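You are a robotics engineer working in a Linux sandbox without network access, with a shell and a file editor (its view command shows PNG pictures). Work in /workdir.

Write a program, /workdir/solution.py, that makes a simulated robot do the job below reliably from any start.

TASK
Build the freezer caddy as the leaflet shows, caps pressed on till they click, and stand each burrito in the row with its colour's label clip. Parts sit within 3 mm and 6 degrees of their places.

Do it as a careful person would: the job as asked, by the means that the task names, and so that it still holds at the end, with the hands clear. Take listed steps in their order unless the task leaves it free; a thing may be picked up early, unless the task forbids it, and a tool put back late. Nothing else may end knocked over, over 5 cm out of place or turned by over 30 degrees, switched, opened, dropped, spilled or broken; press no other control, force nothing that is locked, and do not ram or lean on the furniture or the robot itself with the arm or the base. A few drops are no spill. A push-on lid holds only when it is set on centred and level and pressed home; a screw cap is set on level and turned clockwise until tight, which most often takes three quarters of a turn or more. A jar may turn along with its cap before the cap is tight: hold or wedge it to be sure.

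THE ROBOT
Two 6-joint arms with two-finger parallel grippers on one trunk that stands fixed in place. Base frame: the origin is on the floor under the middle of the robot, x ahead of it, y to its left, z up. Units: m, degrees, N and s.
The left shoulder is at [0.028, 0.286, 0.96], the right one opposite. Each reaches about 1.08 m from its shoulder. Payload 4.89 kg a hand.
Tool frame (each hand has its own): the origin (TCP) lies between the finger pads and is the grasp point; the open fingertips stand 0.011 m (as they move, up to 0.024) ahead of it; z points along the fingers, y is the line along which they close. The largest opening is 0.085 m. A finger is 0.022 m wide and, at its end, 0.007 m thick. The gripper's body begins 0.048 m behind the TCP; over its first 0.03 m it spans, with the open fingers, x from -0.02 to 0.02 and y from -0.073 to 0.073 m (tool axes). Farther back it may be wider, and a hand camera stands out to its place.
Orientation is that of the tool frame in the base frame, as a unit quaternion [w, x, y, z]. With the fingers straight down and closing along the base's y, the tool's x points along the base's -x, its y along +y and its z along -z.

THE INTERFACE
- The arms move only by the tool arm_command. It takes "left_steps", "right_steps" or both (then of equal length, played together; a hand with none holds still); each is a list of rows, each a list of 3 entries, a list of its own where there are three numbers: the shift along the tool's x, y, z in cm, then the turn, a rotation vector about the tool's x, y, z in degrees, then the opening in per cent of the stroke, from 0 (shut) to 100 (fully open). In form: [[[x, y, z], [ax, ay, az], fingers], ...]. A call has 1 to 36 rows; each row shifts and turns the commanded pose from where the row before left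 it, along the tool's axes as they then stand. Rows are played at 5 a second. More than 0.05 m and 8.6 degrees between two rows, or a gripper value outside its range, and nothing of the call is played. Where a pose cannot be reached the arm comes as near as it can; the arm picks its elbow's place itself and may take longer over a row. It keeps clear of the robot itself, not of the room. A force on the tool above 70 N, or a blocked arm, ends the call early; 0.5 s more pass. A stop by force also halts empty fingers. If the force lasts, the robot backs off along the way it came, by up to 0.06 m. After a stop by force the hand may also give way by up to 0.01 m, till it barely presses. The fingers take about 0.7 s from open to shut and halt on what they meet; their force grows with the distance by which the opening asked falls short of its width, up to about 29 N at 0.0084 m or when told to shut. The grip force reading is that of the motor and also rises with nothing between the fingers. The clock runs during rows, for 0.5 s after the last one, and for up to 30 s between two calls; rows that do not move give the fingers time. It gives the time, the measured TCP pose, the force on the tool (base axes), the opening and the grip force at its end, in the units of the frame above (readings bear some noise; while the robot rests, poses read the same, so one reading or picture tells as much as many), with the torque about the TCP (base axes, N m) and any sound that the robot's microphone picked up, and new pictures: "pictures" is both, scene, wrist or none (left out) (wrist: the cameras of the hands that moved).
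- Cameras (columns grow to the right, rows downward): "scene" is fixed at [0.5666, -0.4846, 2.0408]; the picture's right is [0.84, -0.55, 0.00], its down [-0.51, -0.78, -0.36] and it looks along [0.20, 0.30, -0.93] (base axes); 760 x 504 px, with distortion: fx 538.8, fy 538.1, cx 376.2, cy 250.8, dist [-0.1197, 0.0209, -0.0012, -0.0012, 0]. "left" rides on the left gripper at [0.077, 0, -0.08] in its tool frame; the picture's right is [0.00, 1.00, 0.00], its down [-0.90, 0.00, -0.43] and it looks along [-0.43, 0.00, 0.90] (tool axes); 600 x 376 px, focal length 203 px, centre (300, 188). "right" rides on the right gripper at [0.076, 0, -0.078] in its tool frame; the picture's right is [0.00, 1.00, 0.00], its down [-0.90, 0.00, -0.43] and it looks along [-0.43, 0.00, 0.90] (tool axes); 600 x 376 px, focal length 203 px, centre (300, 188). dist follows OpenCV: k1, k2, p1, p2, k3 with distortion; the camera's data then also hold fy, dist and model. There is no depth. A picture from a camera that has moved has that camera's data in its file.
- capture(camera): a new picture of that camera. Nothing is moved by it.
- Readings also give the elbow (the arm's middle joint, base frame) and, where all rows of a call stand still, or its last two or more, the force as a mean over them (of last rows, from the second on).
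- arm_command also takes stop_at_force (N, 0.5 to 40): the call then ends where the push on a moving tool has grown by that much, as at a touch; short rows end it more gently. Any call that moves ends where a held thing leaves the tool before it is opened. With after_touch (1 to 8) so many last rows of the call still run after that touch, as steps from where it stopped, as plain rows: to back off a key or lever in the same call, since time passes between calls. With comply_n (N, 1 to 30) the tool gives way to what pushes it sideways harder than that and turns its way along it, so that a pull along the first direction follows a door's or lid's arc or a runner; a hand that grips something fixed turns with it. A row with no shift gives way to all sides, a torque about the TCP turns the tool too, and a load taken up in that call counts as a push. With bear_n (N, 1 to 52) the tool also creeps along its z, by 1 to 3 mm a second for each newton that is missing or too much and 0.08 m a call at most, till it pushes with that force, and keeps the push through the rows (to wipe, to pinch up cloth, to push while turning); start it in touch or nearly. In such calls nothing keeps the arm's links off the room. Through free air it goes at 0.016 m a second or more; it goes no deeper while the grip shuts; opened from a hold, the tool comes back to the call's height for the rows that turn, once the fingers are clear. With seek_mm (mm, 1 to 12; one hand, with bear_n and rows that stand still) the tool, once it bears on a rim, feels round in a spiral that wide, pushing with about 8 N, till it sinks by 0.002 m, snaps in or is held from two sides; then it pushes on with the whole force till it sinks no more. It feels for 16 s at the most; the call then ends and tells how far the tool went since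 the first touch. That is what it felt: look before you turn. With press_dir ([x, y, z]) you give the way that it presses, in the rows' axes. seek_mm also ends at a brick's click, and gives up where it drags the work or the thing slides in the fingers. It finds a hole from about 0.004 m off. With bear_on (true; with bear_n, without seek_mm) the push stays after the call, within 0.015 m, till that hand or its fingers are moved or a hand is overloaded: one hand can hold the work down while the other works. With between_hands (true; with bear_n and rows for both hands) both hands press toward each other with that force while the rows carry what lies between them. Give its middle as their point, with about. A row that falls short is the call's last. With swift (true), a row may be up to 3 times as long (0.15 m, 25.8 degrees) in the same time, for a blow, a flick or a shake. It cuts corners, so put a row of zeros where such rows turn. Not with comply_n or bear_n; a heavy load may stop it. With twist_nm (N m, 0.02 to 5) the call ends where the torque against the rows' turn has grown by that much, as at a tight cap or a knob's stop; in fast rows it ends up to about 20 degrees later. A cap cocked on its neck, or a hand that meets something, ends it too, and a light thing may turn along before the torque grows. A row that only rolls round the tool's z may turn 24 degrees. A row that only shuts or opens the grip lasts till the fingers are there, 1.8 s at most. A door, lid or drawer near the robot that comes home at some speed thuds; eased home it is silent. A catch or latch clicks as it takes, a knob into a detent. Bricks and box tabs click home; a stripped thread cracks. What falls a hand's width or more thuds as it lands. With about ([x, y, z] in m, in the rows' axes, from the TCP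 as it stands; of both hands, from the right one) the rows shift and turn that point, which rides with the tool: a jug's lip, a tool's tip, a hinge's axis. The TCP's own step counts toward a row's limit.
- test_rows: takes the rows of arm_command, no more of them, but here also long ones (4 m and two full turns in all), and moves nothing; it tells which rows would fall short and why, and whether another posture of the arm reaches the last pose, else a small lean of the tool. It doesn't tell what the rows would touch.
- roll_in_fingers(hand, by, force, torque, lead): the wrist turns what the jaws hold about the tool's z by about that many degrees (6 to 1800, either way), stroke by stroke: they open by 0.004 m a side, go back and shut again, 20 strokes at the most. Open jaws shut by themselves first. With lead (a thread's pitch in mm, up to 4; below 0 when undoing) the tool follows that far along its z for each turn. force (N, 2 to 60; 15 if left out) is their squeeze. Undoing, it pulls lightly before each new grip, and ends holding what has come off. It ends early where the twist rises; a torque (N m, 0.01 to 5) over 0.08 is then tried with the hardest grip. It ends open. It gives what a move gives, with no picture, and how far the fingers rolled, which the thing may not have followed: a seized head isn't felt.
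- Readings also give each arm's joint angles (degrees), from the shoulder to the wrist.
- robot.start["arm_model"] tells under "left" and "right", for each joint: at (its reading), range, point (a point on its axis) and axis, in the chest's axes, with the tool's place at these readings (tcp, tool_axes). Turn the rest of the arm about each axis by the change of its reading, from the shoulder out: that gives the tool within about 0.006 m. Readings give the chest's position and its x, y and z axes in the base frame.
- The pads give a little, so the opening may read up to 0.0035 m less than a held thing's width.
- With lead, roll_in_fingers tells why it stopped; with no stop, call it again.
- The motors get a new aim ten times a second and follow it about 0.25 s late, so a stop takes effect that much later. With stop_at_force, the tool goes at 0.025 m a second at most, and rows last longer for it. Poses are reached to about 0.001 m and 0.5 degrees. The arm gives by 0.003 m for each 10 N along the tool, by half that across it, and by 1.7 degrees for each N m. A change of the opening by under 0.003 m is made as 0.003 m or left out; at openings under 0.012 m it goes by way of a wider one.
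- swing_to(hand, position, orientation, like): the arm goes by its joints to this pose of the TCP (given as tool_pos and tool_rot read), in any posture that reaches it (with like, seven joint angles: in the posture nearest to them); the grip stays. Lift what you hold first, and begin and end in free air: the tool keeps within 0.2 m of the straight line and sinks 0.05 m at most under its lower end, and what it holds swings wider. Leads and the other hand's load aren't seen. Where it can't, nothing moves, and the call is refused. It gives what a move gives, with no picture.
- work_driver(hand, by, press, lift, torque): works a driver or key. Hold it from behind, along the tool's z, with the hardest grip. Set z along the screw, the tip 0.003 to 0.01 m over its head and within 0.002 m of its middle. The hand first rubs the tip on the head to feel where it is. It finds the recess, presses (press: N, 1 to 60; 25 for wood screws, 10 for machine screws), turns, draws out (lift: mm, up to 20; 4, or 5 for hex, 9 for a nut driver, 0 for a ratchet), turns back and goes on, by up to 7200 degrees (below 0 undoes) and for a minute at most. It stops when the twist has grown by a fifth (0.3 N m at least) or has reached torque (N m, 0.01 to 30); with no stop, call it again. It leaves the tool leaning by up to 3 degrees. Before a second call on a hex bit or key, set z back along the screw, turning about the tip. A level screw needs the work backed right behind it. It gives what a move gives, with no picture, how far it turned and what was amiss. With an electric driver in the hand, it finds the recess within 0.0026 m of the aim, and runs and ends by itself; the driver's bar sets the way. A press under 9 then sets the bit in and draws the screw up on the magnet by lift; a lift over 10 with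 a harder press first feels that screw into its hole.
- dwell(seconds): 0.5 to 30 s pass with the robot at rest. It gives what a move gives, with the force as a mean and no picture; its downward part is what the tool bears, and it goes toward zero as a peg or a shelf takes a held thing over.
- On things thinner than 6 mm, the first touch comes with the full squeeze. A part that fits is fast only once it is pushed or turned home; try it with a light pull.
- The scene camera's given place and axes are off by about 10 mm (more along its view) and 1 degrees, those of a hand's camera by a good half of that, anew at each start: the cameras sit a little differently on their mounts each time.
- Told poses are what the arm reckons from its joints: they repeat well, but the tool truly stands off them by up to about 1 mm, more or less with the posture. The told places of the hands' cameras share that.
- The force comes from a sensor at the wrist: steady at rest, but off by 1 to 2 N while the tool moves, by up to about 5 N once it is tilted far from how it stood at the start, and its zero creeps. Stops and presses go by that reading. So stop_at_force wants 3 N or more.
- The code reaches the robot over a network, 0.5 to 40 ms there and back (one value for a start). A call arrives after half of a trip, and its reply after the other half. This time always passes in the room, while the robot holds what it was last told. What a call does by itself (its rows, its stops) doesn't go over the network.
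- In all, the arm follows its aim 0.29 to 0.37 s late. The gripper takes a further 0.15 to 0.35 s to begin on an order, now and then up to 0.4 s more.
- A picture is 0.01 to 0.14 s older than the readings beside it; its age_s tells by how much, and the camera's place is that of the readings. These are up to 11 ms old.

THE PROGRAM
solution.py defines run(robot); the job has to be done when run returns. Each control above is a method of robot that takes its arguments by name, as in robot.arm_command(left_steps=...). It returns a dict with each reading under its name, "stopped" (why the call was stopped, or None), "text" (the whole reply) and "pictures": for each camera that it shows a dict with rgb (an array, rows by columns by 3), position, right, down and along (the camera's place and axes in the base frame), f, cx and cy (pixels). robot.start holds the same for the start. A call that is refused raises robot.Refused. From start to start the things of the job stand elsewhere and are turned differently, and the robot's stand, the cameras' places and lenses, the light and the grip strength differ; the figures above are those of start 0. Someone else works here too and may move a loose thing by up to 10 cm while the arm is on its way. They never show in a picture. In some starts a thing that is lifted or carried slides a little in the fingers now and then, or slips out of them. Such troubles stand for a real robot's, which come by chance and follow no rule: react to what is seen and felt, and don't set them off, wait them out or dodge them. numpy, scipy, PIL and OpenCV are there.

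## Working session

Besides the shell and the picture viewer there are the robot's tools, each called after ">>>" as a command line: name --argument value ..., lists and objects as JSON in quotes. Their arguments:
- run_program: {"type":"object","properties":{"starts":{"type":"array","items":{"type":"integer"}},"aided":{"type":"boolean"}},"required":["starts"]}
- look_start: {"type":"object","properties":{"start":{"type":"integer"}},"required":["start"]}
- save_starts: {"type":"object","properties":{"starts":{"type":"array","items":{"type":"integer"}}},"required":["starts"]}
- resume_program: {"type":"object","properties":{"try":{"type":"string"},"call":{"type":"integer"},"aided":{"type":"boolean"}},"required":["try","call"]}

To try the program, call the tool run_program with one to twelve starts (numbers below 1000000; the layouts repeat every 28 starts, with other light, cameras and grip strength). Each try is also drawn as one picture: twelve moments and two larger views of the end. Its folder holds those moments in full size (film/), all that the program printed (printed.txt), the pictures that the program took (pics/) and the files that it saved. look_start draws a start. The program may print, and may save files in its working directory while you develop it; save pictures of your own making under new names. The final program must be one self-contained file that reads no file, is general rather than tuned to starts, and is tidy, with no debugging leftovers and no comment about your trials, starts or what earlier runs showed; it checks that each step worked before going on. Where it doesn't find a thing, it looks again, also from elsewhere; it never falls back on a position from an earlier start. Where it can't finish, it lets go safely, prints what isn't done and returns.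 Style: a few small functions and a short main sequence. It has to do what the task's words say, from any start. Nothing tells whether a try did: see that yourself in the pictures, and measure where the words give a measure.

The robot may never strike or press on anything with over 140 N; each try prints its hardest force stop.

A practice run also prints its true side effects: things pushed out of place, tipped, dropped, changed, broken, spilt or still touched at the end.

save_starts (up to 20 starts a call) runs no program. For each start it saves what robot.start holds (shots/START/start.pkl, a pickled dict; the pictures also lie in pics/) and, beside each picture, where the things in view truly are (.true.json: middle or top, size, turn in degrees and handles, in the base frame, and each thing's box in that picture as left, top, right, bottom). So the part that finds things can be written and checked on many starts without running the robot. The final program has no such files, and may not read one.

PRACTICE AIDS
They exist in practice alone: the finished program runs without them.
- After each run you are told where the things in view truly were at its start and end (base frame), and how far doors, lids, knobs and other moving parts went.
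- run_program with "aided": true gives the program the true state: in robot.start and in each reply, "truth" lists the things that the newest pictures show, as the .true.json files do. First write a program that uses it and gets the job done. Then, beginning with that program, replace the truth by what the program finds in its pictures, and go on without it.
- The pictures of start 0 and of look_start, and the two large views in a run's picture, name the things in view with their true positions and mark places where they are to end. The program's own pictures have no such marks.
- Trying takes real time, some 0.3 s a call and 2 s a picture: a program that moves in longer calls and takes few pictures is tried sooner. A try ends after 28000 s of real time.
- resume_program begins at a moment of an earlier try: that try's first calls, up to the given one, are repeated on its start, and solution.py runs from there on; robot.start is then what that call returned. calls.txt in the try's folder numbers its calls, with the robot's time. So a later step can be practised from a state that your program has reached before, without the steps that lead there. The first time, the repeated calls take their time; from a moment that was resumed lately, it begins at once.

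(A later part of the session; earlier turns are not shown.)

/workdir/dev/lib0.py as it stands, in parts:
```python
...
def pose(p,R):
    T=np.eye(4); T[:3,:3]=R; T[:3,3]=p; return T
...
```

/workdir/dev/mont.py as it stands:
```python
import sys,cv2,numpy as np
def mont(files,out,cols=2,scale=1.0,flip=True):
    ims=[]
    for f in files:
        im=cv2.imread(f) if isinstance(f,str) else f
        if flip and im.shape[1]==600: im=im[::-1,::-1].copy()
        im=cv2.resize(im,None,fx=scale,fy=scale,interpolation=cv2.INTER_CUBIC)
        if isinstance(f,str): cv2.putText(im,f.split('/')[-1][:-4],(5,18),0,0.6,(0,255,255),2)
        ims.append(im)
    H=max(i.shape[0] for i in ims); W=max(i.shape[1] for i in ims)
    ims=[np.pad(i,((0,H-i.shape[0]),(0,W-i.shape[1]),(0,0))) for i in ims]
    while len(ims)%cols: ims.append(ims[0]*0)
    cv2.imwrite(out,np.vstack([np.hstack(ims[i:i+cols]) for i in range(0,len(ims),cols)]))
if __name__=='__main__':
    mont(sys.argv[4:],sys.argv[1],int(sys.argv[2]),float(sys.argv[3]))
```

>>> run_program --starts '[3]' --aided true

```text
start 3: the program ran to its end; ended at 191 s after 119 calls; force stops 1, the hardest at 70 N; side effects: none; picture: runs/005_start3/film.png
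truly, at the start (base frame, m): caddy base middle [0.775, 0.08, 0.951], turned -72.0 degrees; side panel middle [0.687, 0.288, 0.948], turned -72.0 degrees; end panel middle [0.592, 0.258, 0.948], turned -72.0 degrees; short divider middle [0.777, -0.155, 0.948], turned -72.0 degrees; side panel middle [0.735, 0.304, 0.948], turned -72.0 degrees; end panel middle [0.64, 0.273, 0.948], turned -72.0 degrees; short divider middle [0.825, -0.14, 0.948], turned -72.0 degrees; long divider middle [0.872, -0.125, 0.948], turned -72.0 degrees; label clip middle [0.665, -0.061, 0.927], turned -144.0 degrees; frozen burrito middle [0.543, 0.403, 0.931], turned 18.0 degrees; frozen burrito middle [0.611, 0.442, 0.931], turned 19.0 degrees; frozen burrito middle [0.746, 0.484, 0.931], turned 3.0 degrees; label clip middle [0.979, -0.184, 0.927], turned -133.0 degrees; frozen burrito middle [0.781, -0.346, 0.931], turned 11.0 degrees; frozen burrito middle [0.852, -0.31, 0.931], turned -161.0 degrees; frozen burrito middle [1.044, -0.239, 0.931], turned -179.0 degrees
truly, at the end (base frame, m): caddy base middle [0.775, 0.08, 0.951], turned -72.0 degrees; side panel middle [0.687, 0.288, 0.948], turned -72.0 degrees; end panel middle [0.593, 0.258, 0.948], turned -72.0 degrees; short divider middle [0.751, -0.156, 0.948], turned -78.0 degrees; side panel middle [0.735, 0.304, 0.948], turned -72.0 degrees; end panel middle [0.64, 0.273, 0.948], turned -72.0 degrees; short divider middle [0.8, -0.148, 0.948], turned -78.0 degrees; long divider middle [0.906, -0.132, 0.916], turned -81.0 degrees; label clip middle [0.665, -0.061, 0.927], turned -144.0 degrees; frozen burrito middle [0.543, 0.403, 0.931], turned 18.0 degrees; frozen burrito middle [0.611, 0.442, 0.931], turned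 19.0 degrees; frozen burrito middle [0.746, 0.484, 0.931], turned 3.0 degrees; label clip middle [0.979, -0.184, 0.927], turned -133.0 degrees; frozen burrito middle [0.781, -0.346, 0.931], turned 11.0 degrees; frozen burrito middle [0.852, -0.31, 0.931], turned -161.0 degrees; frozen burrito middle [1.044, -0.239, 0.931], turned -179.0 degrees
150.6 err mm [-4.   1.4 -1.2] deg [ 0.52 -0.11  0.05] [16.1, 14.4, 0.0, 109.7, 193.6, 71.8, -6.6] [-15.3, 9.8, -2.5] 0.0224 2.9
left t 152.1 err mm [ 4.  -2.7  0.9] deg [-0.35 -0.28 -0.05] [13.3, 3.5, 0.0, 117.9, 190.9, 69.9, -7.4] [0.8, -0.2, 1.4] 0.0208 0.2
left t 155.1 err mm [-1.2 -0.4  1.8] deg [-0.23  0.   -0.23] [-1.7, -7.0, 0.0, 87.9, 80.9, 90.2, -1.5] [0.2, 0.3, 0.5] 0.0208 0.1
UNREACH right [ 11.04816588  63.87942166   0.          63.87942166  90.
 -96.95183412] -0.023409282506791862
right t 159.0 err mm [-1.1  0.8  6. ] deg [ 0.17 -0.55 -0.14] [11.0, 58.6, 0.0, 26.3, 85.0, 89.5, -97.1] [-1.5, 1.4, 11.4] 0.0041 25.7
grip right 25 0.0208 0.1 [-0.3, 0.1, 0.2] [0.872, -0.124, 0.9746]
UNREACH right [ 11.04816588  63.87942166   0.          63.87942166  90.
 -96.95183412] -0.023409282506791862
right t 163.3 err mm [ 0.1  0.5 -5.6] deg [-0.05  0.32  0.27] [10.3, 38.3, 0.0, 47.1, 85.4, 90.3, -97.4] [0.0, 0.1, 0.3] 0.0208 0.0
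right t 164.7 err mm [-0.2  0.3 -0.5] deg [-0.03  0.16 -0.23] [10.2, 38.4, 0.0, 58.0, 96.4, 90.2, -98.0] [0.7, 0.1, 0.6] 0.0208 0.1
right t 166.2 err mm [ 0.1 -0.5 -1.2] deg [0.04 0.25 0.34] [10.2, 39.3, 0.0, 62.5, 101.9, 90.3, -97.5] [0.9, 0.0, -0.9] 0.02 0.1
grip right 0 0.0 24.4 [0.7, -0.1, 0.1] [0.7778, -0.1563, 0.9681]
right t 170.6 err mm [ 0.1  0.3 -0.2] deg [ 0.2   0.28 -0.23] [10.2, 38.2, 0.0, 46.7, 85.0, 90.3, -97.9] [0.3, 0.4, 0.5] 0.0 24.2
right t 173.1 err mm [1.3 0.6 1.1] deg [-0.05  0.1  -0.13] [23.2, 40.6, 0.0, 34.5, 75.0, 90.0, -31.9] [0.5, 0.0, 0.3] 0.0 24.1
left t 176.1 err mm [-0.2 -0.2 -0.3] deg [-0.01  0.09  0.06] [12.9, 2.8, 0.0, 118.7, 190.7, 69.2, -7.8] [0.6, 0.4, 1.7] 0.0208 0.1
left t 177.6 err mm [-5.2  3.1  2.2] deg [ 0.12 -0.38  0.23] [16.1, 14.1, 0.0, 109.9, 193.8, 72.1, -6.6] [-18.1, 11.1, 3.9] 0.0219 3.2
left t 179.1 err mm [ 5.7 -3.  -2. ] deg [ 0.06  0.29 -0.34] [13.1, 3.8, 0.0, 117.7, 190.2, 69.4, -7.5] [0.5, 0.2, 1.1] 0.0208 0.0
left t 182.1 err mm [-1.  -0.1  0.8] deg [0. 0. 0.] [-1.8, -7.0, 0.0, 88.1, 81.0, 90.0, -1.8] [-0.1, 0.5, -0.5] 0.0208 0.0
right t 184.6 err mm [ 0.2  0.  -0.1] deg [-0.2  -0.28  0.02] [10.0, 38.4, 0.0, 46.2, 84.3, 89.7, -97.9] [0.2, -0.3, 0.9] 0.0 23.8
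right t 186.8 err mm [-0.6 -0.2 -0.1] deg [0.23 0.12 0.02] [10.1, 39.1, 0.0, 62.7, 102.0, 90.1, -97.8] [0.1, 0.2, 0.4] 0.0 24.9
grip right 25 0.0197 0.1 [0.5, 0.1, 1.1] [0.7774, -0.1559, 0.9685]
right t 190.5 err mm [0.9 0.  0. ] deg [-0.12  0.23  0.02] [10.2, 38.4, 0.0, 46.1, 84.5, 90.2, -97.7] [-0.2, 0.2, 0.0] 0.0208 0.1
```

```bash
cd /workdir/runs/005*; cut -c1-200 printed.txt; ls pics | grep png | tr '\n' ' '
```

```text
right t 2.7 err mm [-0.2 -0.5 -0. ] deg [ 0.02 -0.11  0.17] [23.4, 38.7, 0.0, 39.5, 78.3, 90.0, 5.6] [0.5, -0.1, 0.3] 0.0853 0.1
right t 4.5 err mm [-0.4 -0.  -0.4] deg [ 0.08  0.24 -0.19] [26.4, 59.2, 0.0, 15.4, 74.4, 90.1, 8.2] [0.8, -0.4, 0.2] 0.0853 0.0
right t 7.2 err mm [-0.4 -0.   0.5] deg [ 0.16 -0.02  0.18] [26.4, 58.7, 0.0, 16.4, 75.2, 90.2, -51.4] [0.1, -0.7, 0.5] 0.0853 0.1
right t 9.9 err mm [-0.3  0.2  0.2] deg [ 0.15  0.07 -0.16] [26.4, 58.8, 0.0, 16.2, 75.1, 90.1, -111.7] [0.5, -0.3, 0.8] 0.0853 0.0
right t 12.2 err mm [-0.3 -1.   0.1] deg [-0.41 -0.19  0.17] [21.3, 58.5, 0.0, 19.1, 79.0, 59.8, -86.3] [-1.0, -0.2, 1.1] 0.0853 0.0
right t 15.7 err mm [-0.   0.7 -0.4] deg [-0.11 -0.05  0.1 ] [26.9, 46.8, 0.0, 45.2, 116.9, 93.7, 8.1] [0.4, -1.1, 1.6] 0.0853 0.1
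UNREACH right [26.01209292 65.15720205  0.         45.33715699 87.26758936  7.53463065] -0.04300115134978344
right t 18.6 err mm [ 0.   0.1 -0.2] deg [-0.12 -0.32 -0.06] [26.4, 58.8, 0.0, 16.3, 75.3, 90.2, 68.2] [0.6, -0.3, 0.7] 0.0853 0.0
right t 21.1 err mm [ 0.1  0.1 -0.7] deg [ 0.16 -0.16 -0.06] [26.4, 59.5, 0.0, 14.9, 74.2, 90.1, 118.3] [0.7, 0.1, 0.5] 0.0853 0.1
right t 25.0 err mm [ 0.3 -0.1  0.2] deg [-0.19 -0.26  0.17] [26.5, 54.3, 0.0, 20.4, 74.8, 89.9, 8.6] [0.1, -0.2, 0.2] 0.0853 0.1
right t 26.6 err mm [-1.   0.1  0.5] deg [-0.05  0.34  0.17] [20.5, 57.1, 0.0, 21.9, 78.7, 90.0, 2.7] [0.0, -0.8, 0.2] 0.0853 0.0
right t 27.9 err mm [ 0.7 -0.6 -0.3] deg [-0.1  -0.13 -0.3 ] [20.5, 48.8, 0.0, 37.7, 86.7, 90.0, 2.2] [0.4, -0.1, 0.2] 0.0853 0.1
right t 29.6 err mm [-0.   0.2  0.1] deg [ 0.23  0.1  -0.03] [20.7, 51.6, 0.0, 39.1, 110.7, 91.2, 2.4] [0.1, -1.8, 1.3] 0.0853 0.0
right t 33.1 err mm [ 0.1 -0.5  0.2] deg [-0.04 -0.25  0.09] [24.5, 46.2, 0.0, 42.3, 88.6, 89.7, -83.4] [0.5, -0.5, -0.3] 0.0853 0.1
right t 35.0 err mm [-0.1  0.7 -0.7] deg [-0.04  0.19  0.01] [25.5, 47.1, 0.0, 44.5, 95.1, 65.5, -81.7] [-1.1, -0.3, 0.7] 0.0853 0.1
right t 36.5 err mm [-0.4 -0.3  0.2] deg [0.07 0.07 0.06] [23.5, 46.0, 0.0, 51.7, 102.5, 50.3, -82.8] [-1.8, -0.6, 0.8] 0.0853 0.1
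right t 38.0 err mm [ 0.2 -0.   0.3] deg [0.07 0.07 0.06] [23.1, 57.4, 0.0, 30.5, 92.3, 50.3, -83.3] [-1.1, 0.3, 0.9] 0.0853 0.1
UNREACH right [26.52422246 61.54980035  0.         61.54980035 90.          8.52422246] -0.005847054226530313
right t 42.0 err mm [ 1.6 -0.7 -1.1] deg [-0.11  0.   -0.46] [-2.0, -6.8, 0.0, 88.1, 81.3, 89.9, -2.3] [0.2, -0.2, -0.1] 0.0853 0.2
left t 44.7 err mm [-0.   0.2  0.3] deg [-0.1  -0.13  0.05] [16.9, 25.2, 0.0, 60.8, 86.0, 90.1, 35.0] [0.6, 0.0, -0.4] 0.0853 0.0
left t 46.5 err mm [ 0.3 -0.   0. ] deg [0.23 0.04 0.05] [16.4, 40.0, 0.0, 50.5, 90.6, 89.8, 34.5] [0.0, -0.4, -0.1] 0.0853 0.1
left t 49.2 err mm [0.1 0.1 0. ] deg [-0.02  0.25  0.05] [16.5, 40.2, 0.0, 50.0, 90.1, 90.1, -25.4] [-0.2, 0.3, -0.6] 0.0853 0.0
left t 51.9 err mm [0.2 0.2 0.2] deg [-0.11 -0.23  0.02] [16.4, 40.0, 0.0, 50.5, 90.6, 89.8, -85.5] [0.5, -0.6, 0.5] 0.0853 0.1
left t 54.2 err mm [-0.2 -0.1 -0.2] deg [-0.03  0.32 -0.34] [11.2, 36.0, 0.0, 62.9, 114.3, 64.4, -57.0] [-0.2, 1.0, -0.2] 0.0853 0.0
left t 57.7 err mm [ 0.3  0.  -0.2] deg [ 0.15 -0.24  0.05] [18.9, 35.5, 0.0, 63.7, 120.0, 104.7, 34.0] [0.4, -1.5, 1.4] 0.0853 0.0
left t 60.0 err mm [-0.1 -0.6  0.9] deg [ 0.21 -0.03  0.05] [15.2, 46.2, 0.0, 34.6, 63.9, 79.1, 31.5] [0.6, 1.6, -1.2] 0.0853 0.0
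left t 62.7 err mm [ 0.3  0.5 -1.2] deg [-0.07  0.09 -0.07] [16.5, 40.1, 0.0, 50.4, 90.5, 89.9, 94.5] [0.0, -0.1, -0.2] 0.0853 0.0
left t 65.2 err mm [-0.4 -0.3 -0.1] deg [ 0.   -0.26 -0.05] [16.6, 40.2, 0.0, 50.1, 90.1, 90.1, 144.6] [0.5, 0.2, 0.1] 0.0853 0.1
left t 69.1 err mm [ 0.4 -0.3  0.5] deg [-0.06 -0.36  0.17] [17.5, 37.6, 0.0, 50.1, 88.0, 90.2, 35.2] [0.4, 0.7, -0.1] 0.0853 0.0
left t 71.9 err mm [0.  0.1 0. ] deg [ 0.11  0.11 -0.23] [-1.9, -6.9, 0.0, 88.1, 81.1, 89.9, -1.7] [0.1, 0.5, 0.0] 0.0853 0.1
left t 75.0 err mm [-0.4 -0.9 -0.2] deg [0.27 0.37 0.18] [-1.4, 25.3, 0.0, 66.8, 91.7, 90.2, -73.5] [-0.4, 0.0, 0.3] 0.0208 0.1
left t 76.4 err mm [0.2 0.3 0.4] deg [-0.29 -0.21  0.02] [-1.6, 26.4, 0.0, 76.9, 103.7, 89.9, -73.7] [0.4, -0.2, 0.2] 0.0208 0.0
left t 78.1 err mm [-0.2  0.  -0.7] deg [ 0.28 -0.2   0.02] [-1.6, 28.1, 0.0, 80.5, 108.4, 89.7, -73.7] [0.2, -0.1, 0.6] 0.0208 0.0
grip left 0 0.0041 25.9 [0.3, 0.0, 0.7] [0.7347, 0.3036, 0.9674]
left t 82.8 err mm [ 0. -1.  0.] deg [0.2  0.28 0.02] [-1.3, 25.2, 0.0, 66.8, 91.8, 90.2, -73.5] [-0.3, -0.2, -0.4] 0.0041 26.2
left t 85.5 err mm [-0.3 -0.1 -0.3] deg [-0.31 -0.35 -0.33] [23.2, 39.6, 0.0, 36.6, 76.7, 90.1, -31.5] [-0.3, -0.2, 0.1] 0.0041 26.1
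right t 88.6 err mm [ 1.1 -0.6  0. ] deg [0.15 0.25 0.01] [12.9, 2.8, 0.0, 118.5, 190.3, 69.4, -7.7] [0.1, -2.9, 3.5] 0.0853 0.1
right t 90.0 err mm [-0.4  0.4 -0. ] deg [ 0.28 -0.1   0.01] [16.6, 14.9, 0.0, 108.9, 193.4, 72.9, -6.3] [0.2, -2.7, 3.5] 0.0853 0.0
right t 91.5 err mm [ 0.9 -0.6 -0.2] deg [-0.14 -0.07 -0.14] [12.7, 2.9, 0.0, 118.6, 190.6, 68.9, -7.9] [1.1, -2.0, 3.2] 0.0853 0.0
right t 94.6 err mm [-0.4  0.3 -0.3] deg [-0.11  0.34 -0.11] [-1.8, -6.8, 0.0, 87.9, 80.8, 89.9, -1.9] [0.0, 0.4, -0.1] 0.0853 0.0
left t 97.2 err mm [ 0.6 -0.2  0.6] deg [0.16 0.03 0.34] [-1.5, 25.2, 0.0, 66.8, 91.9, 89.9, -73.8] [0.5, 0.2, -0.1] 0.0041 25.7
left t 99.7 err mm [-0.2  0.2 -0.2] deg [-0.16 -0.03 -0.23] [-1.5, 28.0, 0.0, 80.7, 108.9, 90.1, -73.3] [-0.3, 0.2, -0.3] 0.0041 26.0
grip left 25 0.0208 0.0 [-0.4, -0.1, -0.1] [0.7348, 0.3038, 0.9683]
left t 103.2 err mm [ 0.3 -1.  -0.2] deg [ 0.09 -0.07  0.34] [-1.5, 25.1, 0.0, 67.1, 92.2, 89.9, -73.7] [-0.1, 0.2, 0.0] 0.0208 0.1
left t 105.1 err mm [ 0.3 -0.4  0.1] deg [ 0.11  0.35 -0.3 ] [3.2, 7.2, 0.0, 90.3, 97.3, 90.3, -68.5] [-0.2, 0.3, 0.2] 0.0208 0.1
left t 106.7 err mm [0.4 0.7 0.1] deg [-0.16 -0.03  0.34] [3.0, 9.5, 0.0, 99.8, 109.5, 90.0, -69.2] [0.5, 0.2, 0.0] 0.0208 0.1
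left t 108.4 err mm [ 0.2 -0.6 -0.1] deg [-0.16 -0.03 -0.23] [3.2, 11.6, 0.0, 103.6, 115.4, 90.0, -68.6] [0.1, 0.4, 0.6] 0.0208 0.1
grip left 0 0.0041 26.7 [0.4, 0.7, 0.3] [0.592, 0.2563, 0.968]
left t 113.3 err mm [ 0.2  0.1 -0.4] deg [ 0.09 -0.07 -0.23] [3.0, 7.0, 0.0, 90.6, 97.5, 89.9, -68.8] [-0.2, 0.4, -0.3] 0.0041 26.9
left t 116.0 err mm [-0.3  0.1 -0.4] deg [-0.26  0.    0.44] [23.3, 39.9, 0.0, 36.0, 76.1, 90.2, -32.1] [0.0, -0.1, -0.3] 0.0041 26.7
right t 119.1 err mm [ 1.  -0.3  0.3] deg [ 0.21  0.05 -0.21] [12.9, 2.9, 0.0, 118.5, 190.4, 69.5, -8.0] [0.8, -2.7, 3.9] 0.0853 0.1
right t 120.5 err mm [-0.4  0.8  0.5] deg [-0.02 -0.1   0.22] [16.5, 14.9, 0.0, 108.9, 193.4, 72.6, -6.1] [0.6, -2.4, 3.5] 0.0853 0.1
right t 122.0 err mm [-0.2 -1.2 -0.5] deg [ 0.12  0.03 -0.15] [12.8, 2.8, 0.0, 118.7, 190.7, 69.3, -7.9] [0.5, -2.3, 3.7] 0.0853 0.1
right t 125.1 err mm [ 0.5  1.1 -0.4] deg [-0.23 -0.11 -0.11] [-1.8, -6.9, 0.0, 88.2, 81.4, 89.8, -1.9] [0.3, 0.7, 0.6] 0.0853 0.0
left t 127.7 err mm [-2.1 -0.8 -0.5] deg [ 0.16  0.03 -0.3 ] [3.1, 6.9, 0.0, 90.8, 97.5, 89.9, -68.6] [0.4, 0.0, -0.2] 0.0041 26.2
left t 130.0 err mm [ 0.3 -0.6  0.4] deg [-0.09  0.07 -0.23] [3.2, 11.6, 0.0, 103.4, 115.1, 90.1, -68.6] [0.0, 0.3, -0.3] 0.0041 26.7
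grip left 25 0.0208 0.1 [0.6, 0.2, -0.3] [0.5926, 0.2566, 0.9689]
left t 133.5 err mm [ 0.4  0.5 -0.4] deg [ 0.09 -0.07  0.34] [3.0, 7.0, 0.0, 90.6, 97.6, 89.9, -69.3] [0.2, 0.4, -0.3] 0.0208 0.0
left t 136.5 err mm [-0.5 -0.6 -0.3] deg [-0.23 -0.11 -0.34] [-1.6, -7.0, 0.0, 88.2, 81.3, 90.2, -1.4] [0.5, 0.3, -0.4] 0.0208 0.1
UNREACH right [ 11.04816588  63.87942166   0.          63.87942166  90.
 -96.95183412] -0.023409282506791862
right t 140.4 err mm [-0.6 -0.3 -0.5] deg [-0.12  0.23  0.02] [11.1, 60.7, 0.0, 17.2, 77.9, 90.2, -96.8] [0.7, -0.2, 0.7] 0.0853 0.2
right t 141.9 err mm [-2.7 -1.3 12.4] deg [-1.12 -0.18  0.18] [11.0, 60.1, 0.0, 22.3, 81.3, 89.9, -96.9] [-0.4, -0.9, 22.7] 0.0864 2.5
grip right 0 0.0041 15.7 [1.6, -0.1, 2.0] [0.8713, -0.1244, 0.9684]
UNREACH right [ 11.04816588  63.87942166   0.          63.87942166  90.
 -96.95183412] -0.023409282506791862
right t 145.9 err mm [ 0.6 -0.5 -0.5] deg [-0.06  0.36 -0.28] [23.1, 40.5, 0.0, 34.8, 75.0, 90.0, -32.1] [0.3, 0.1, 0.1] 0.0041 26.0
left t 148.9 err mm [-0.1  0.3  0.2] deg [ 0.03  0.19 -0.14] [12.8, 2.7, 0.0, 118.6, 190.1, 69.1, -7.7] [0.0, 0.0, 1.1] 0.0208 0.0
left t 150.6 err mm [-4.   1.4 -1.2] deg [ 0.52 -0.11  0.05] [16.1, 14.4, 0.0, 109.7, 193.6, 71.8, -6.6] [-15.3, 9.8, -2.5] 0.0224 2.9
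left t 152.1 err mm [ 4.  -2.7  0.9] deg [-0.35 -0.28 -0.05] [13.3, 3.5, 0.0, 117.9, 190.9, 69.9, -7.4] [0.8, -0.2, 1.4] 0.0208 0.2
left t 155.1 err mm [-1.2 -0.4  1.8] deg [-0.23  0.   -0.23] [-1.7, -7.0, 0.0, 87.9, 80.9, 90.2, -1.5] [0.2, 0.3, 0.5] 0.0208 0.1
UNREACH right [ 11.04816588  63.87942166   0.          63.87942166  90.
 -96.95183412] -0.023409282506791862
right t 159.0 err mm [-1.1  0.8  6. ] deg [ 0.17 -0.55 -0.14] [11.0, 58.6, 0.0, 26.3, 85.0, 89.5, -97.1] [-1.5, 1.4, 11.4] 0.0041 25.7
grip right 25 0.0208 0.1 [-0.3, 0.1, 0.2] [0.872, -0.124, 0.9746]
UNREACH right [ 11.04816588  63.87942166   0.          63.87942166  90.
 -96.95183412] -0.023409282506791862
right t 163.3 err mm [ 0.1  0.5 -5.6] deg [-0.05  0.32  0.27] [10.3, 38.3, 0.0, 47.1, 85.4, 90.3, -97.4] [0.0, 0.1, 0.3] 0.0208 0.0
right t 164.7 err mm [-0.2  0.3 -0.5] deg [-0.03  0.16 -0.23] [10.2, 38.4, 0.0, 58.0, 96.4, 90.2, -98.0] [0.7, 0.1, 0.6] 0.0208 0.1
right t 166.2 err mm [ 0.1 -0.5 -1.2] deg [0.04 0.25 0.34] [10.2, 39.3, 0.0, 62.5, 101.9, 90.3, -97.5] [0.9, 0.0, -0.9] 0.02 0.1
grip right 0 0.0 24.4 [0.7, -0.1, 0.1] [0.7778, -0.1563, 0.9681]
right t 170.6 err mm [ 0.1  0.3 -0.2] deg [ 0.2   0.28 -0.23] [10.2, 38.2, 0.0, 46.7, 85.0, 90.3, -97.9] [0.3, 0.4, 0.5] 0.0 24.2
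right t 173.1 err mm [1.3 0.6 1.1] deg [-0.05  0.1  -0.13] [23.2, 40.6, 0.0, 34.5, 75.0, 90.0, -31.9] [0.5, 0.0, 0.3] 0.0 24.1
left t 176.1 err mm [-0.2 -0.2 -0.3] deg [-0.01  0.09  0.06] [12.9, 2.8, 0.0, 118.7, 190.7, 69.2, -7.8] [0.6, 0.4, 1.7] 0.0208 0.1
left t 177.6 err mm [-5.2  3.1  2.2] deg [ 0.12 -0.38  0.23] [16.1, 14.1, 0.0, 109.9, 193.8, 72.1, -6.6] [-18.1, 11.1, 3.9] 0.0219 3.2
left t 179.1 err mm [ 5.7 -3.  -2. ] deg [ 0.06  0.29 -0.34] [13.1, 3.8, 0.0, 117.7, 190.2, 69.4, -7.5] [0.5, 0.2, 1.1] 0.0208 0.0
left t 182.1 err mm [-1.  -0.1  0.8] deg [0. 0. 0.] [-1.8, -7.0, 0.0, 88.1, 81.0, 90.0, -1.8] [-0.1, 0.5, -0.5] 0.0208 0.0
right t 184.6 err mm [ 0.2  0.  -0.1] deg [-0.2  -0.28  0.02] [10.0, 38.4, 0.0, 46.2, 84.3, 89.7, -97.9] [0.2, -0.3, 0.9] 0.0 23.8
right t 186.8 err mm [-0.6 -0.2 -0.1] deg [0.23 0.12 0.02] [10.1, 39.1, 0.0, 62.7, 102.0, 90.1, -97.8] [0.1, 0.2, 0.4] 0.0 24.9
grip right 25 0.0197 0.1 [0.5, 0.1, 1.1] [0.7774, -0.1559, 0.9685]
right t 190.5 err mm [0.9 0.  0. ] deg [-0.12  0.23  0.02] [10.2, 38.4, 0.0, 46.1, 84.5, 90.2, -97.7] [-0.2, 0.2, 0.0] 0.0208 0.1
000_left.png 000_right.png 000_scene.png 003_right.png 006_right.png 008_right.png 010_right.png 013_right.png 016_right.png 018_right.png 022_right.png 024_right.png 026_right.png 029_right.png 031_right.png 033_right.png 035_right.png 040_left.png 043_left.png 045_left.png 047_left.png 050_left.png 053_left.png 055_left.png 058_left.png 064_left.png 068_left.png 070_left.png 075_right.png 087_left.png 091_left.png 093_left.png 098_right.png 109_right.png 112_right.png 113_right.png 118_left.png 127_right.png 130_right.png 132_right.png 137_left.png 
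```

```bash
cd /workdir; P=runs/005_start3/pics; python3 dev/mont.py v/a.png 2 1.4 $P/0{22,24,29,31,33,35}_right.png;  python3 dev/mont.py v/b.png 2 1.4 $P/0{75,98}_right.png $P/118_left.png $P/0{64,68,70}_left.png
```

```text
(no output)
```

View /workdir/v/a.png

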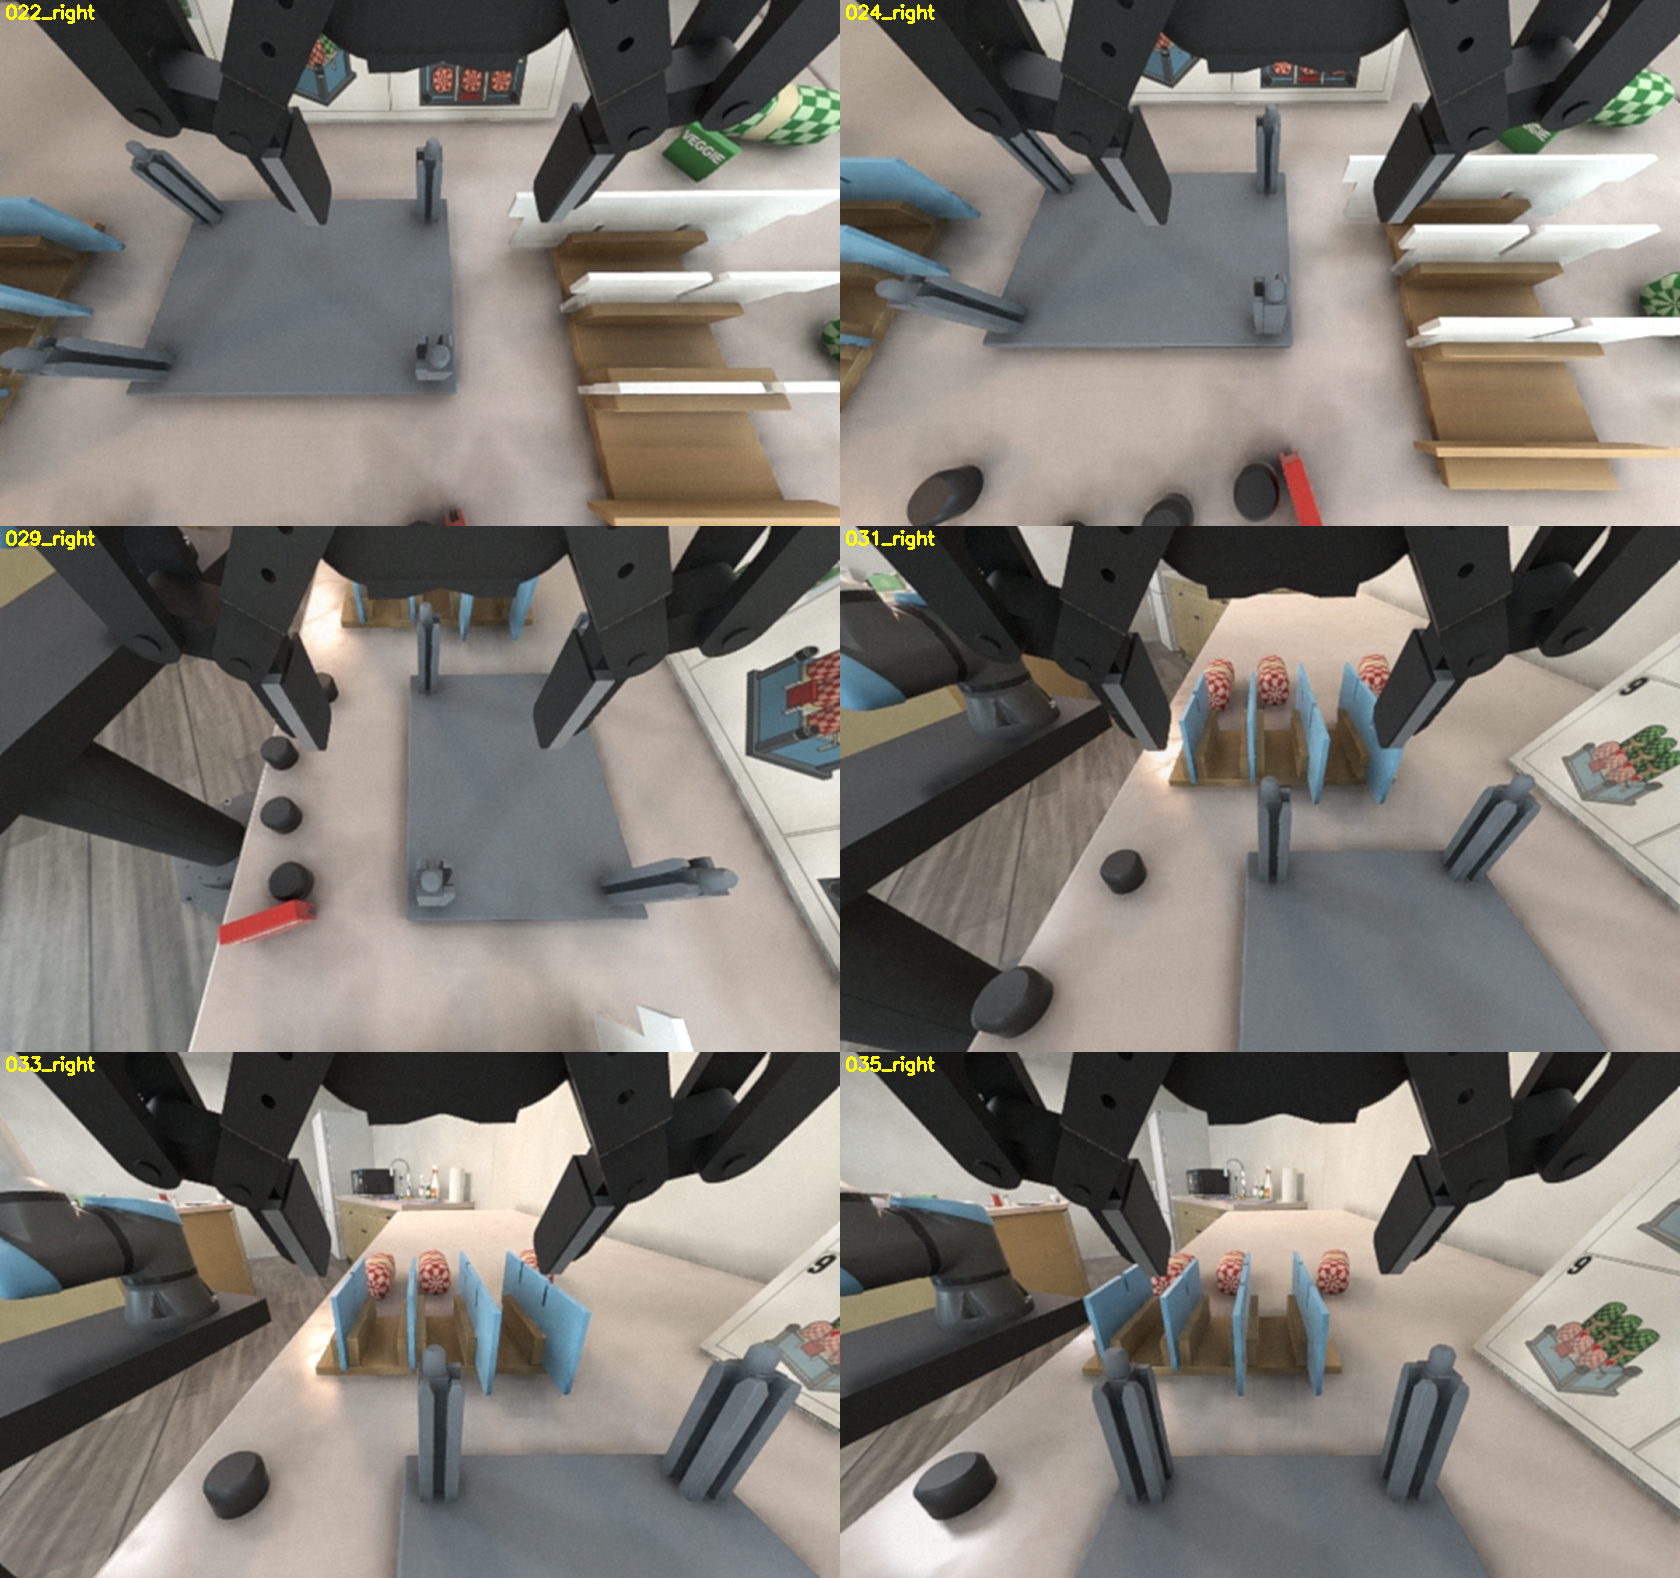

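View /workdir/v/b.png

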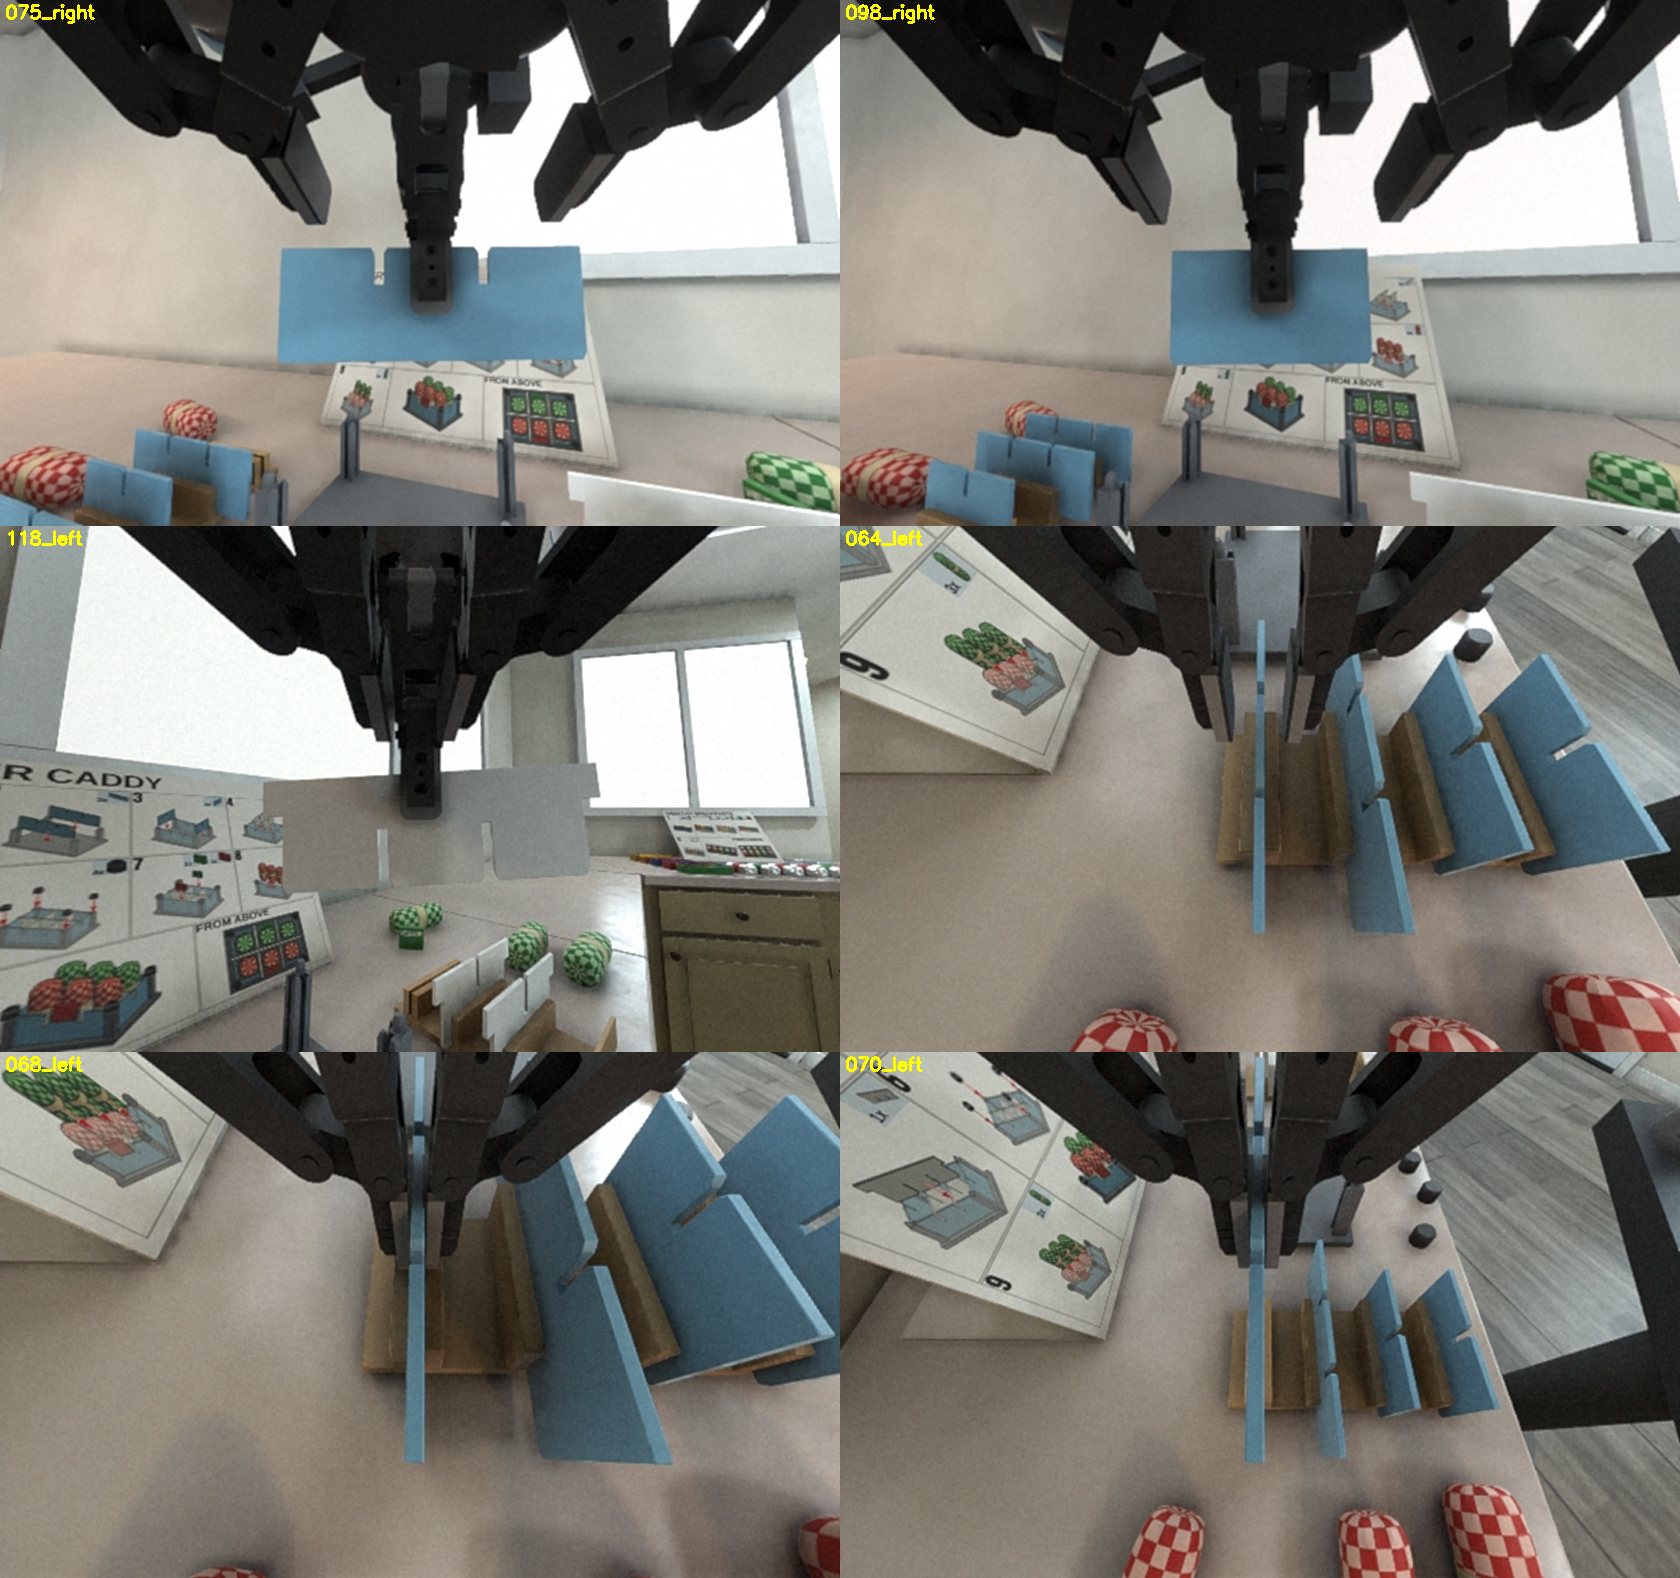

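```bash
cd /workdir/dev; cat > ba.py <<'E'
exec(open('lib0.py').read())
from scipy.optimize import least_squares
import sys
def campose(p): return pose(p['position'],Rot.from_matrix(np.column_stack([p['right'],p['down'],p['along']])).as_matrix())
def se3(x): return pose(x[:3],Rot.from_rotvec(x[3:6]).as_matrix())
def calib(pics,fitf=False):
    sift=cv2.SIFT_create(contrastThreshold=0.02)
    F=[]
    for p in pics:
        g=cv2.cvtColor(p['rgb'],cv2.COLOR_RGB2GRAY)
        m=np.zeros(g.shape,np.uint8); m[:215]=255; m[215:,:]=255*(cv2.erode(cv2.blur(g,(3,3)),np.ones((11,11)))[215:]>55)
        g2=cv2.resize(g,None,fx=2,fy=2,interpolation=cv2.INTER_CUBIC)
        k,d=cv2.SIFT_create(contrastThreshold=0.02,enable_precise_upscale=True).detectAndCompute(g2,cv2.resize(m,None,fx=2,fy=2))
        F.append(((np.array([x.pt for x in k])+0.5)/2-0.5,d))
    M=[]
    bf=cv2.BFMatcher()
    for i in range(len(pics)):
        for j in range(i):
            for a,b in bf.knnMatch(F[i][1],F[j][1],k=2):
                if a.distance<0.7*b.distance: M.append((i,j,*F[i][0][a.queryIdx],*F[j][0][a.trainIdx]))
    M=np.array(M); I=M[:,0].astype(int); J=M[:,1].astype(int)
    C0=np.array([campose(p) for p in pics])
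    def res(x):
        C=C0@se3(x); f=203.3*(1+x[6]); cx,cy=300+x[7]*200,188+x[8]*200
        def ray(K,uv):
            r=np.column_stack([(uv[:,0]-cx)/f,(uv[:,1]-cy)/f,np.ones(len(uv))])
            r[:,:2]*=1+x[9]*(r[:,:2]**2).sum(1,keepdims=True)
            r/=np.linalg.norm(r,axis=1,keepdims=True); return np.einsum('nij,nj->ni',C[K,:3,:3],r)
        a,b=ray(I,M[:,2:4]),ray(J,M[:,4:6]); t=C[I,:3,3]-C[J,:3,3]; t/=np.linalg.norm(t,axis=1,keepdims=True)
        e=(np.cross(a,b)*t).sum(1)/np.sqrt((np.cross(a,t)**2).sum(1)+(np.cross(b,t)**2).sum(1))*f
        return np.r_[e,x[6:]*(1 if fitf else 1e5)]
    x=np.zeros(10)
    for sc in (4,2,1,0.5,0.3):
        s=least_squares(res,x,loss='cauchy',f_scale=sc,x_scale=0.01); x=s.x
    e=res(x); print(len(M),(abs(e)<0.6).sum(),np.median(abs(e)),'t mm',np.round(x[:3]*1000,2),'deg',np.round(np.degrees(x[3:6]),3),'f',203.3*(1+x[6]),x[7:9]*200,x[9])
    return x
if __name__=='__main__':
    L=pickle.load(open('../runs/005_start3/log.pkl','rb'))
    out={}
    for h in ('right','left'):
        pics=[l['pic'] for l in L if l['cam']==h and l['tag'] in('cal','post')]
        out[h]=calib(pics); calib(pics,True)
    pickle.dump(out,open('cal3.pkl','wb'))
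E
python3 ba.py
```

```text
3793 1456 4.433811525812668 t mm [ 5.44  6.87 -2.14] deg [0.05  0.31  0.605] f 203.29999616837065 [-1.28455406e-07 -5.89426911e-06] 3.2470018323654245e-08
3793 3796 5.653233306684409e-07 t mm [    7.77 -1323.69  1938.41] deg [31.871  1.84  -0.981] f 8.88004867327652e-06 [-3.79045452e-08 -2.17924413e-08] -2.477234554114043e-13
1251 419 7.186308721413336 t mm [-0.79 -4.27  3.83] deg [-0.318  0.163 -0.155] f 203.29999944791422 [-7.54351175e-07 -2.04822070e-06] -3.9019897487748454e-09
1251 1254 1.378176288078389e-06 t mm [ -389.76 -1302.51  1649.93] deg [30.569 -0.286 -2.051] f 2.6430945716127144e-05 [-1.18907358e-07  1.67164835e-07] -1.8034221726780443e-12
```

```bash
cd /workdir/dev; sed -i 's/sum(1))\*f$/sum(1))*203.3/; s/if a.distance<0.7\*b.distance:/if a.distance<0.7*b.distance and np.hypot(*(F[i][0][a.queryIdx]-F[j][0][a.trainIdx]))>8:/' ba.py; python3 ba.py
```

```text
3632 1391 4.402202327038639 t mm [ 5.24  6.71 -2.15] deg [0.039 0.341 0.605] f 203.30000280964106 [-2.38807316e-06 -7.01466030e-06] 3.0181364669620905e-08
3632 1394 4.486840394665007 t mm [ 5.    6.05 -2.58] deg [0.063 0.367 0.608] f 203.91775716182065 [-0.09925451 -0.75975577] 0.0013245535350302248
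1245 419 6.983120107598085 t mm [-0.8  -4.27  3.83] deg [-0.318  0.163 -0.155] f 203.30000112077084 [-7.69032544e-07 -2.04616314e-06] -3.947589849205258e-09
1245 411 6.674109094759198 t mm [ -0.98 -14.11   7.6 ] deg [ 0.108  0.174 -0.053] f 201.17056933907463 [ 0.13327786 -2.72086331] 0.0023588936097496595
```

```bash
cd /workdir/dev; cat > meas.py <<'E'
exec(open('ba.py').read().split("if __name__")[0])
def project(C,P,f=203.3):
    Q=(P-C[:3,3])@C[:3,:3]; return np.stack([Q[...,0]/Q[...,2]*f+300,Q[...,1]/Q[...,2]*f+188],-1)
def rect(pic,x,O,A,B,ra,rb,res=0.1,grid=5,gain=1.0):
    """re-project picture onto the plane O + a A + b B (mm ranges)"""
    C=campose(pic)@se3(x)
    a,b=np.meshgrid(np.arange(ra[0],ra[1],res),np.arange(rb[1],rb[0],-res))
    uv=project(C,O+a[...,None]*A/1000+b[...,None]*B/1000).astype('f4')
    im=cv2.remap(pic['rgb'][...,::-1].copy(),uv[...,0],uv[...,1],cv2.INTER_CUBIC)
    im=np.clip(im*gain,0,255).astype('u1')
    for g in np.arange(np.ceil(ra[0]/grid)*grid,ra[1],grid):
        c=int(round((g-ra[0])/res)); im[::6,c]=(0,255,255); cv2.putText(im,f'{g:g}',(c+2,12),0,0.4,(0,255,255),1)
    for g in np.arange(np.ceil(rb[0]/grid)*grid,rb[1],grid):
        c=min(int(round((rb[1]-g)/res)),im.shape[0]-1); im[c,::6]=(0,255,255); cv2.putText(im,f'{g:g}',(2,c-2),0,0.4,(0,255,255),1)
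    return im
from mont import mont
c=np.array([0.775,0.08,0.91]); a=np.radians(18)
U=np.array([np.sin(a),-np.cos(a),0]); V=np.array([np.cos(a),np.sin(a),0])
P=lambda u,v,z:c+u*U+v*V+z*Z
E
cat > m1.py <<'E'
exec(open('meas.py').read())
L=pickle.load(open('../runs/005_start3/log.pkl','rb')); X=pickle.load(open('cal3.pkl','rb'))
ps=[l['pic'] for l in L if l['tag']=='post']; x=X['right']
ims=[rect(ps[5],x,P(-0.077,0,0),V,Z,(-80,-35),(-5,90),gain=1.7),rect(ps[6],x,P(-0.077,0,0),V,Z,(-80,-35),(-5,90),gain=1.7),rect(ps[6],x,P(-0.077,0,0),V,Z,(35,80),(-5,90),gain=1.7),
 np.vstack([rect(ps[0],x,P(0,0,0.066),U,V,(65,110),(-80,-35),gain=1.7),rect(ps[3],x,P(0,0,0.066),U,V,(65,110),(-80,-35),gain=1.7)])]
mont(ims,'../v/a.png',4,1.0,False)
E
python3 m1.py
```

```text
(no output)
```

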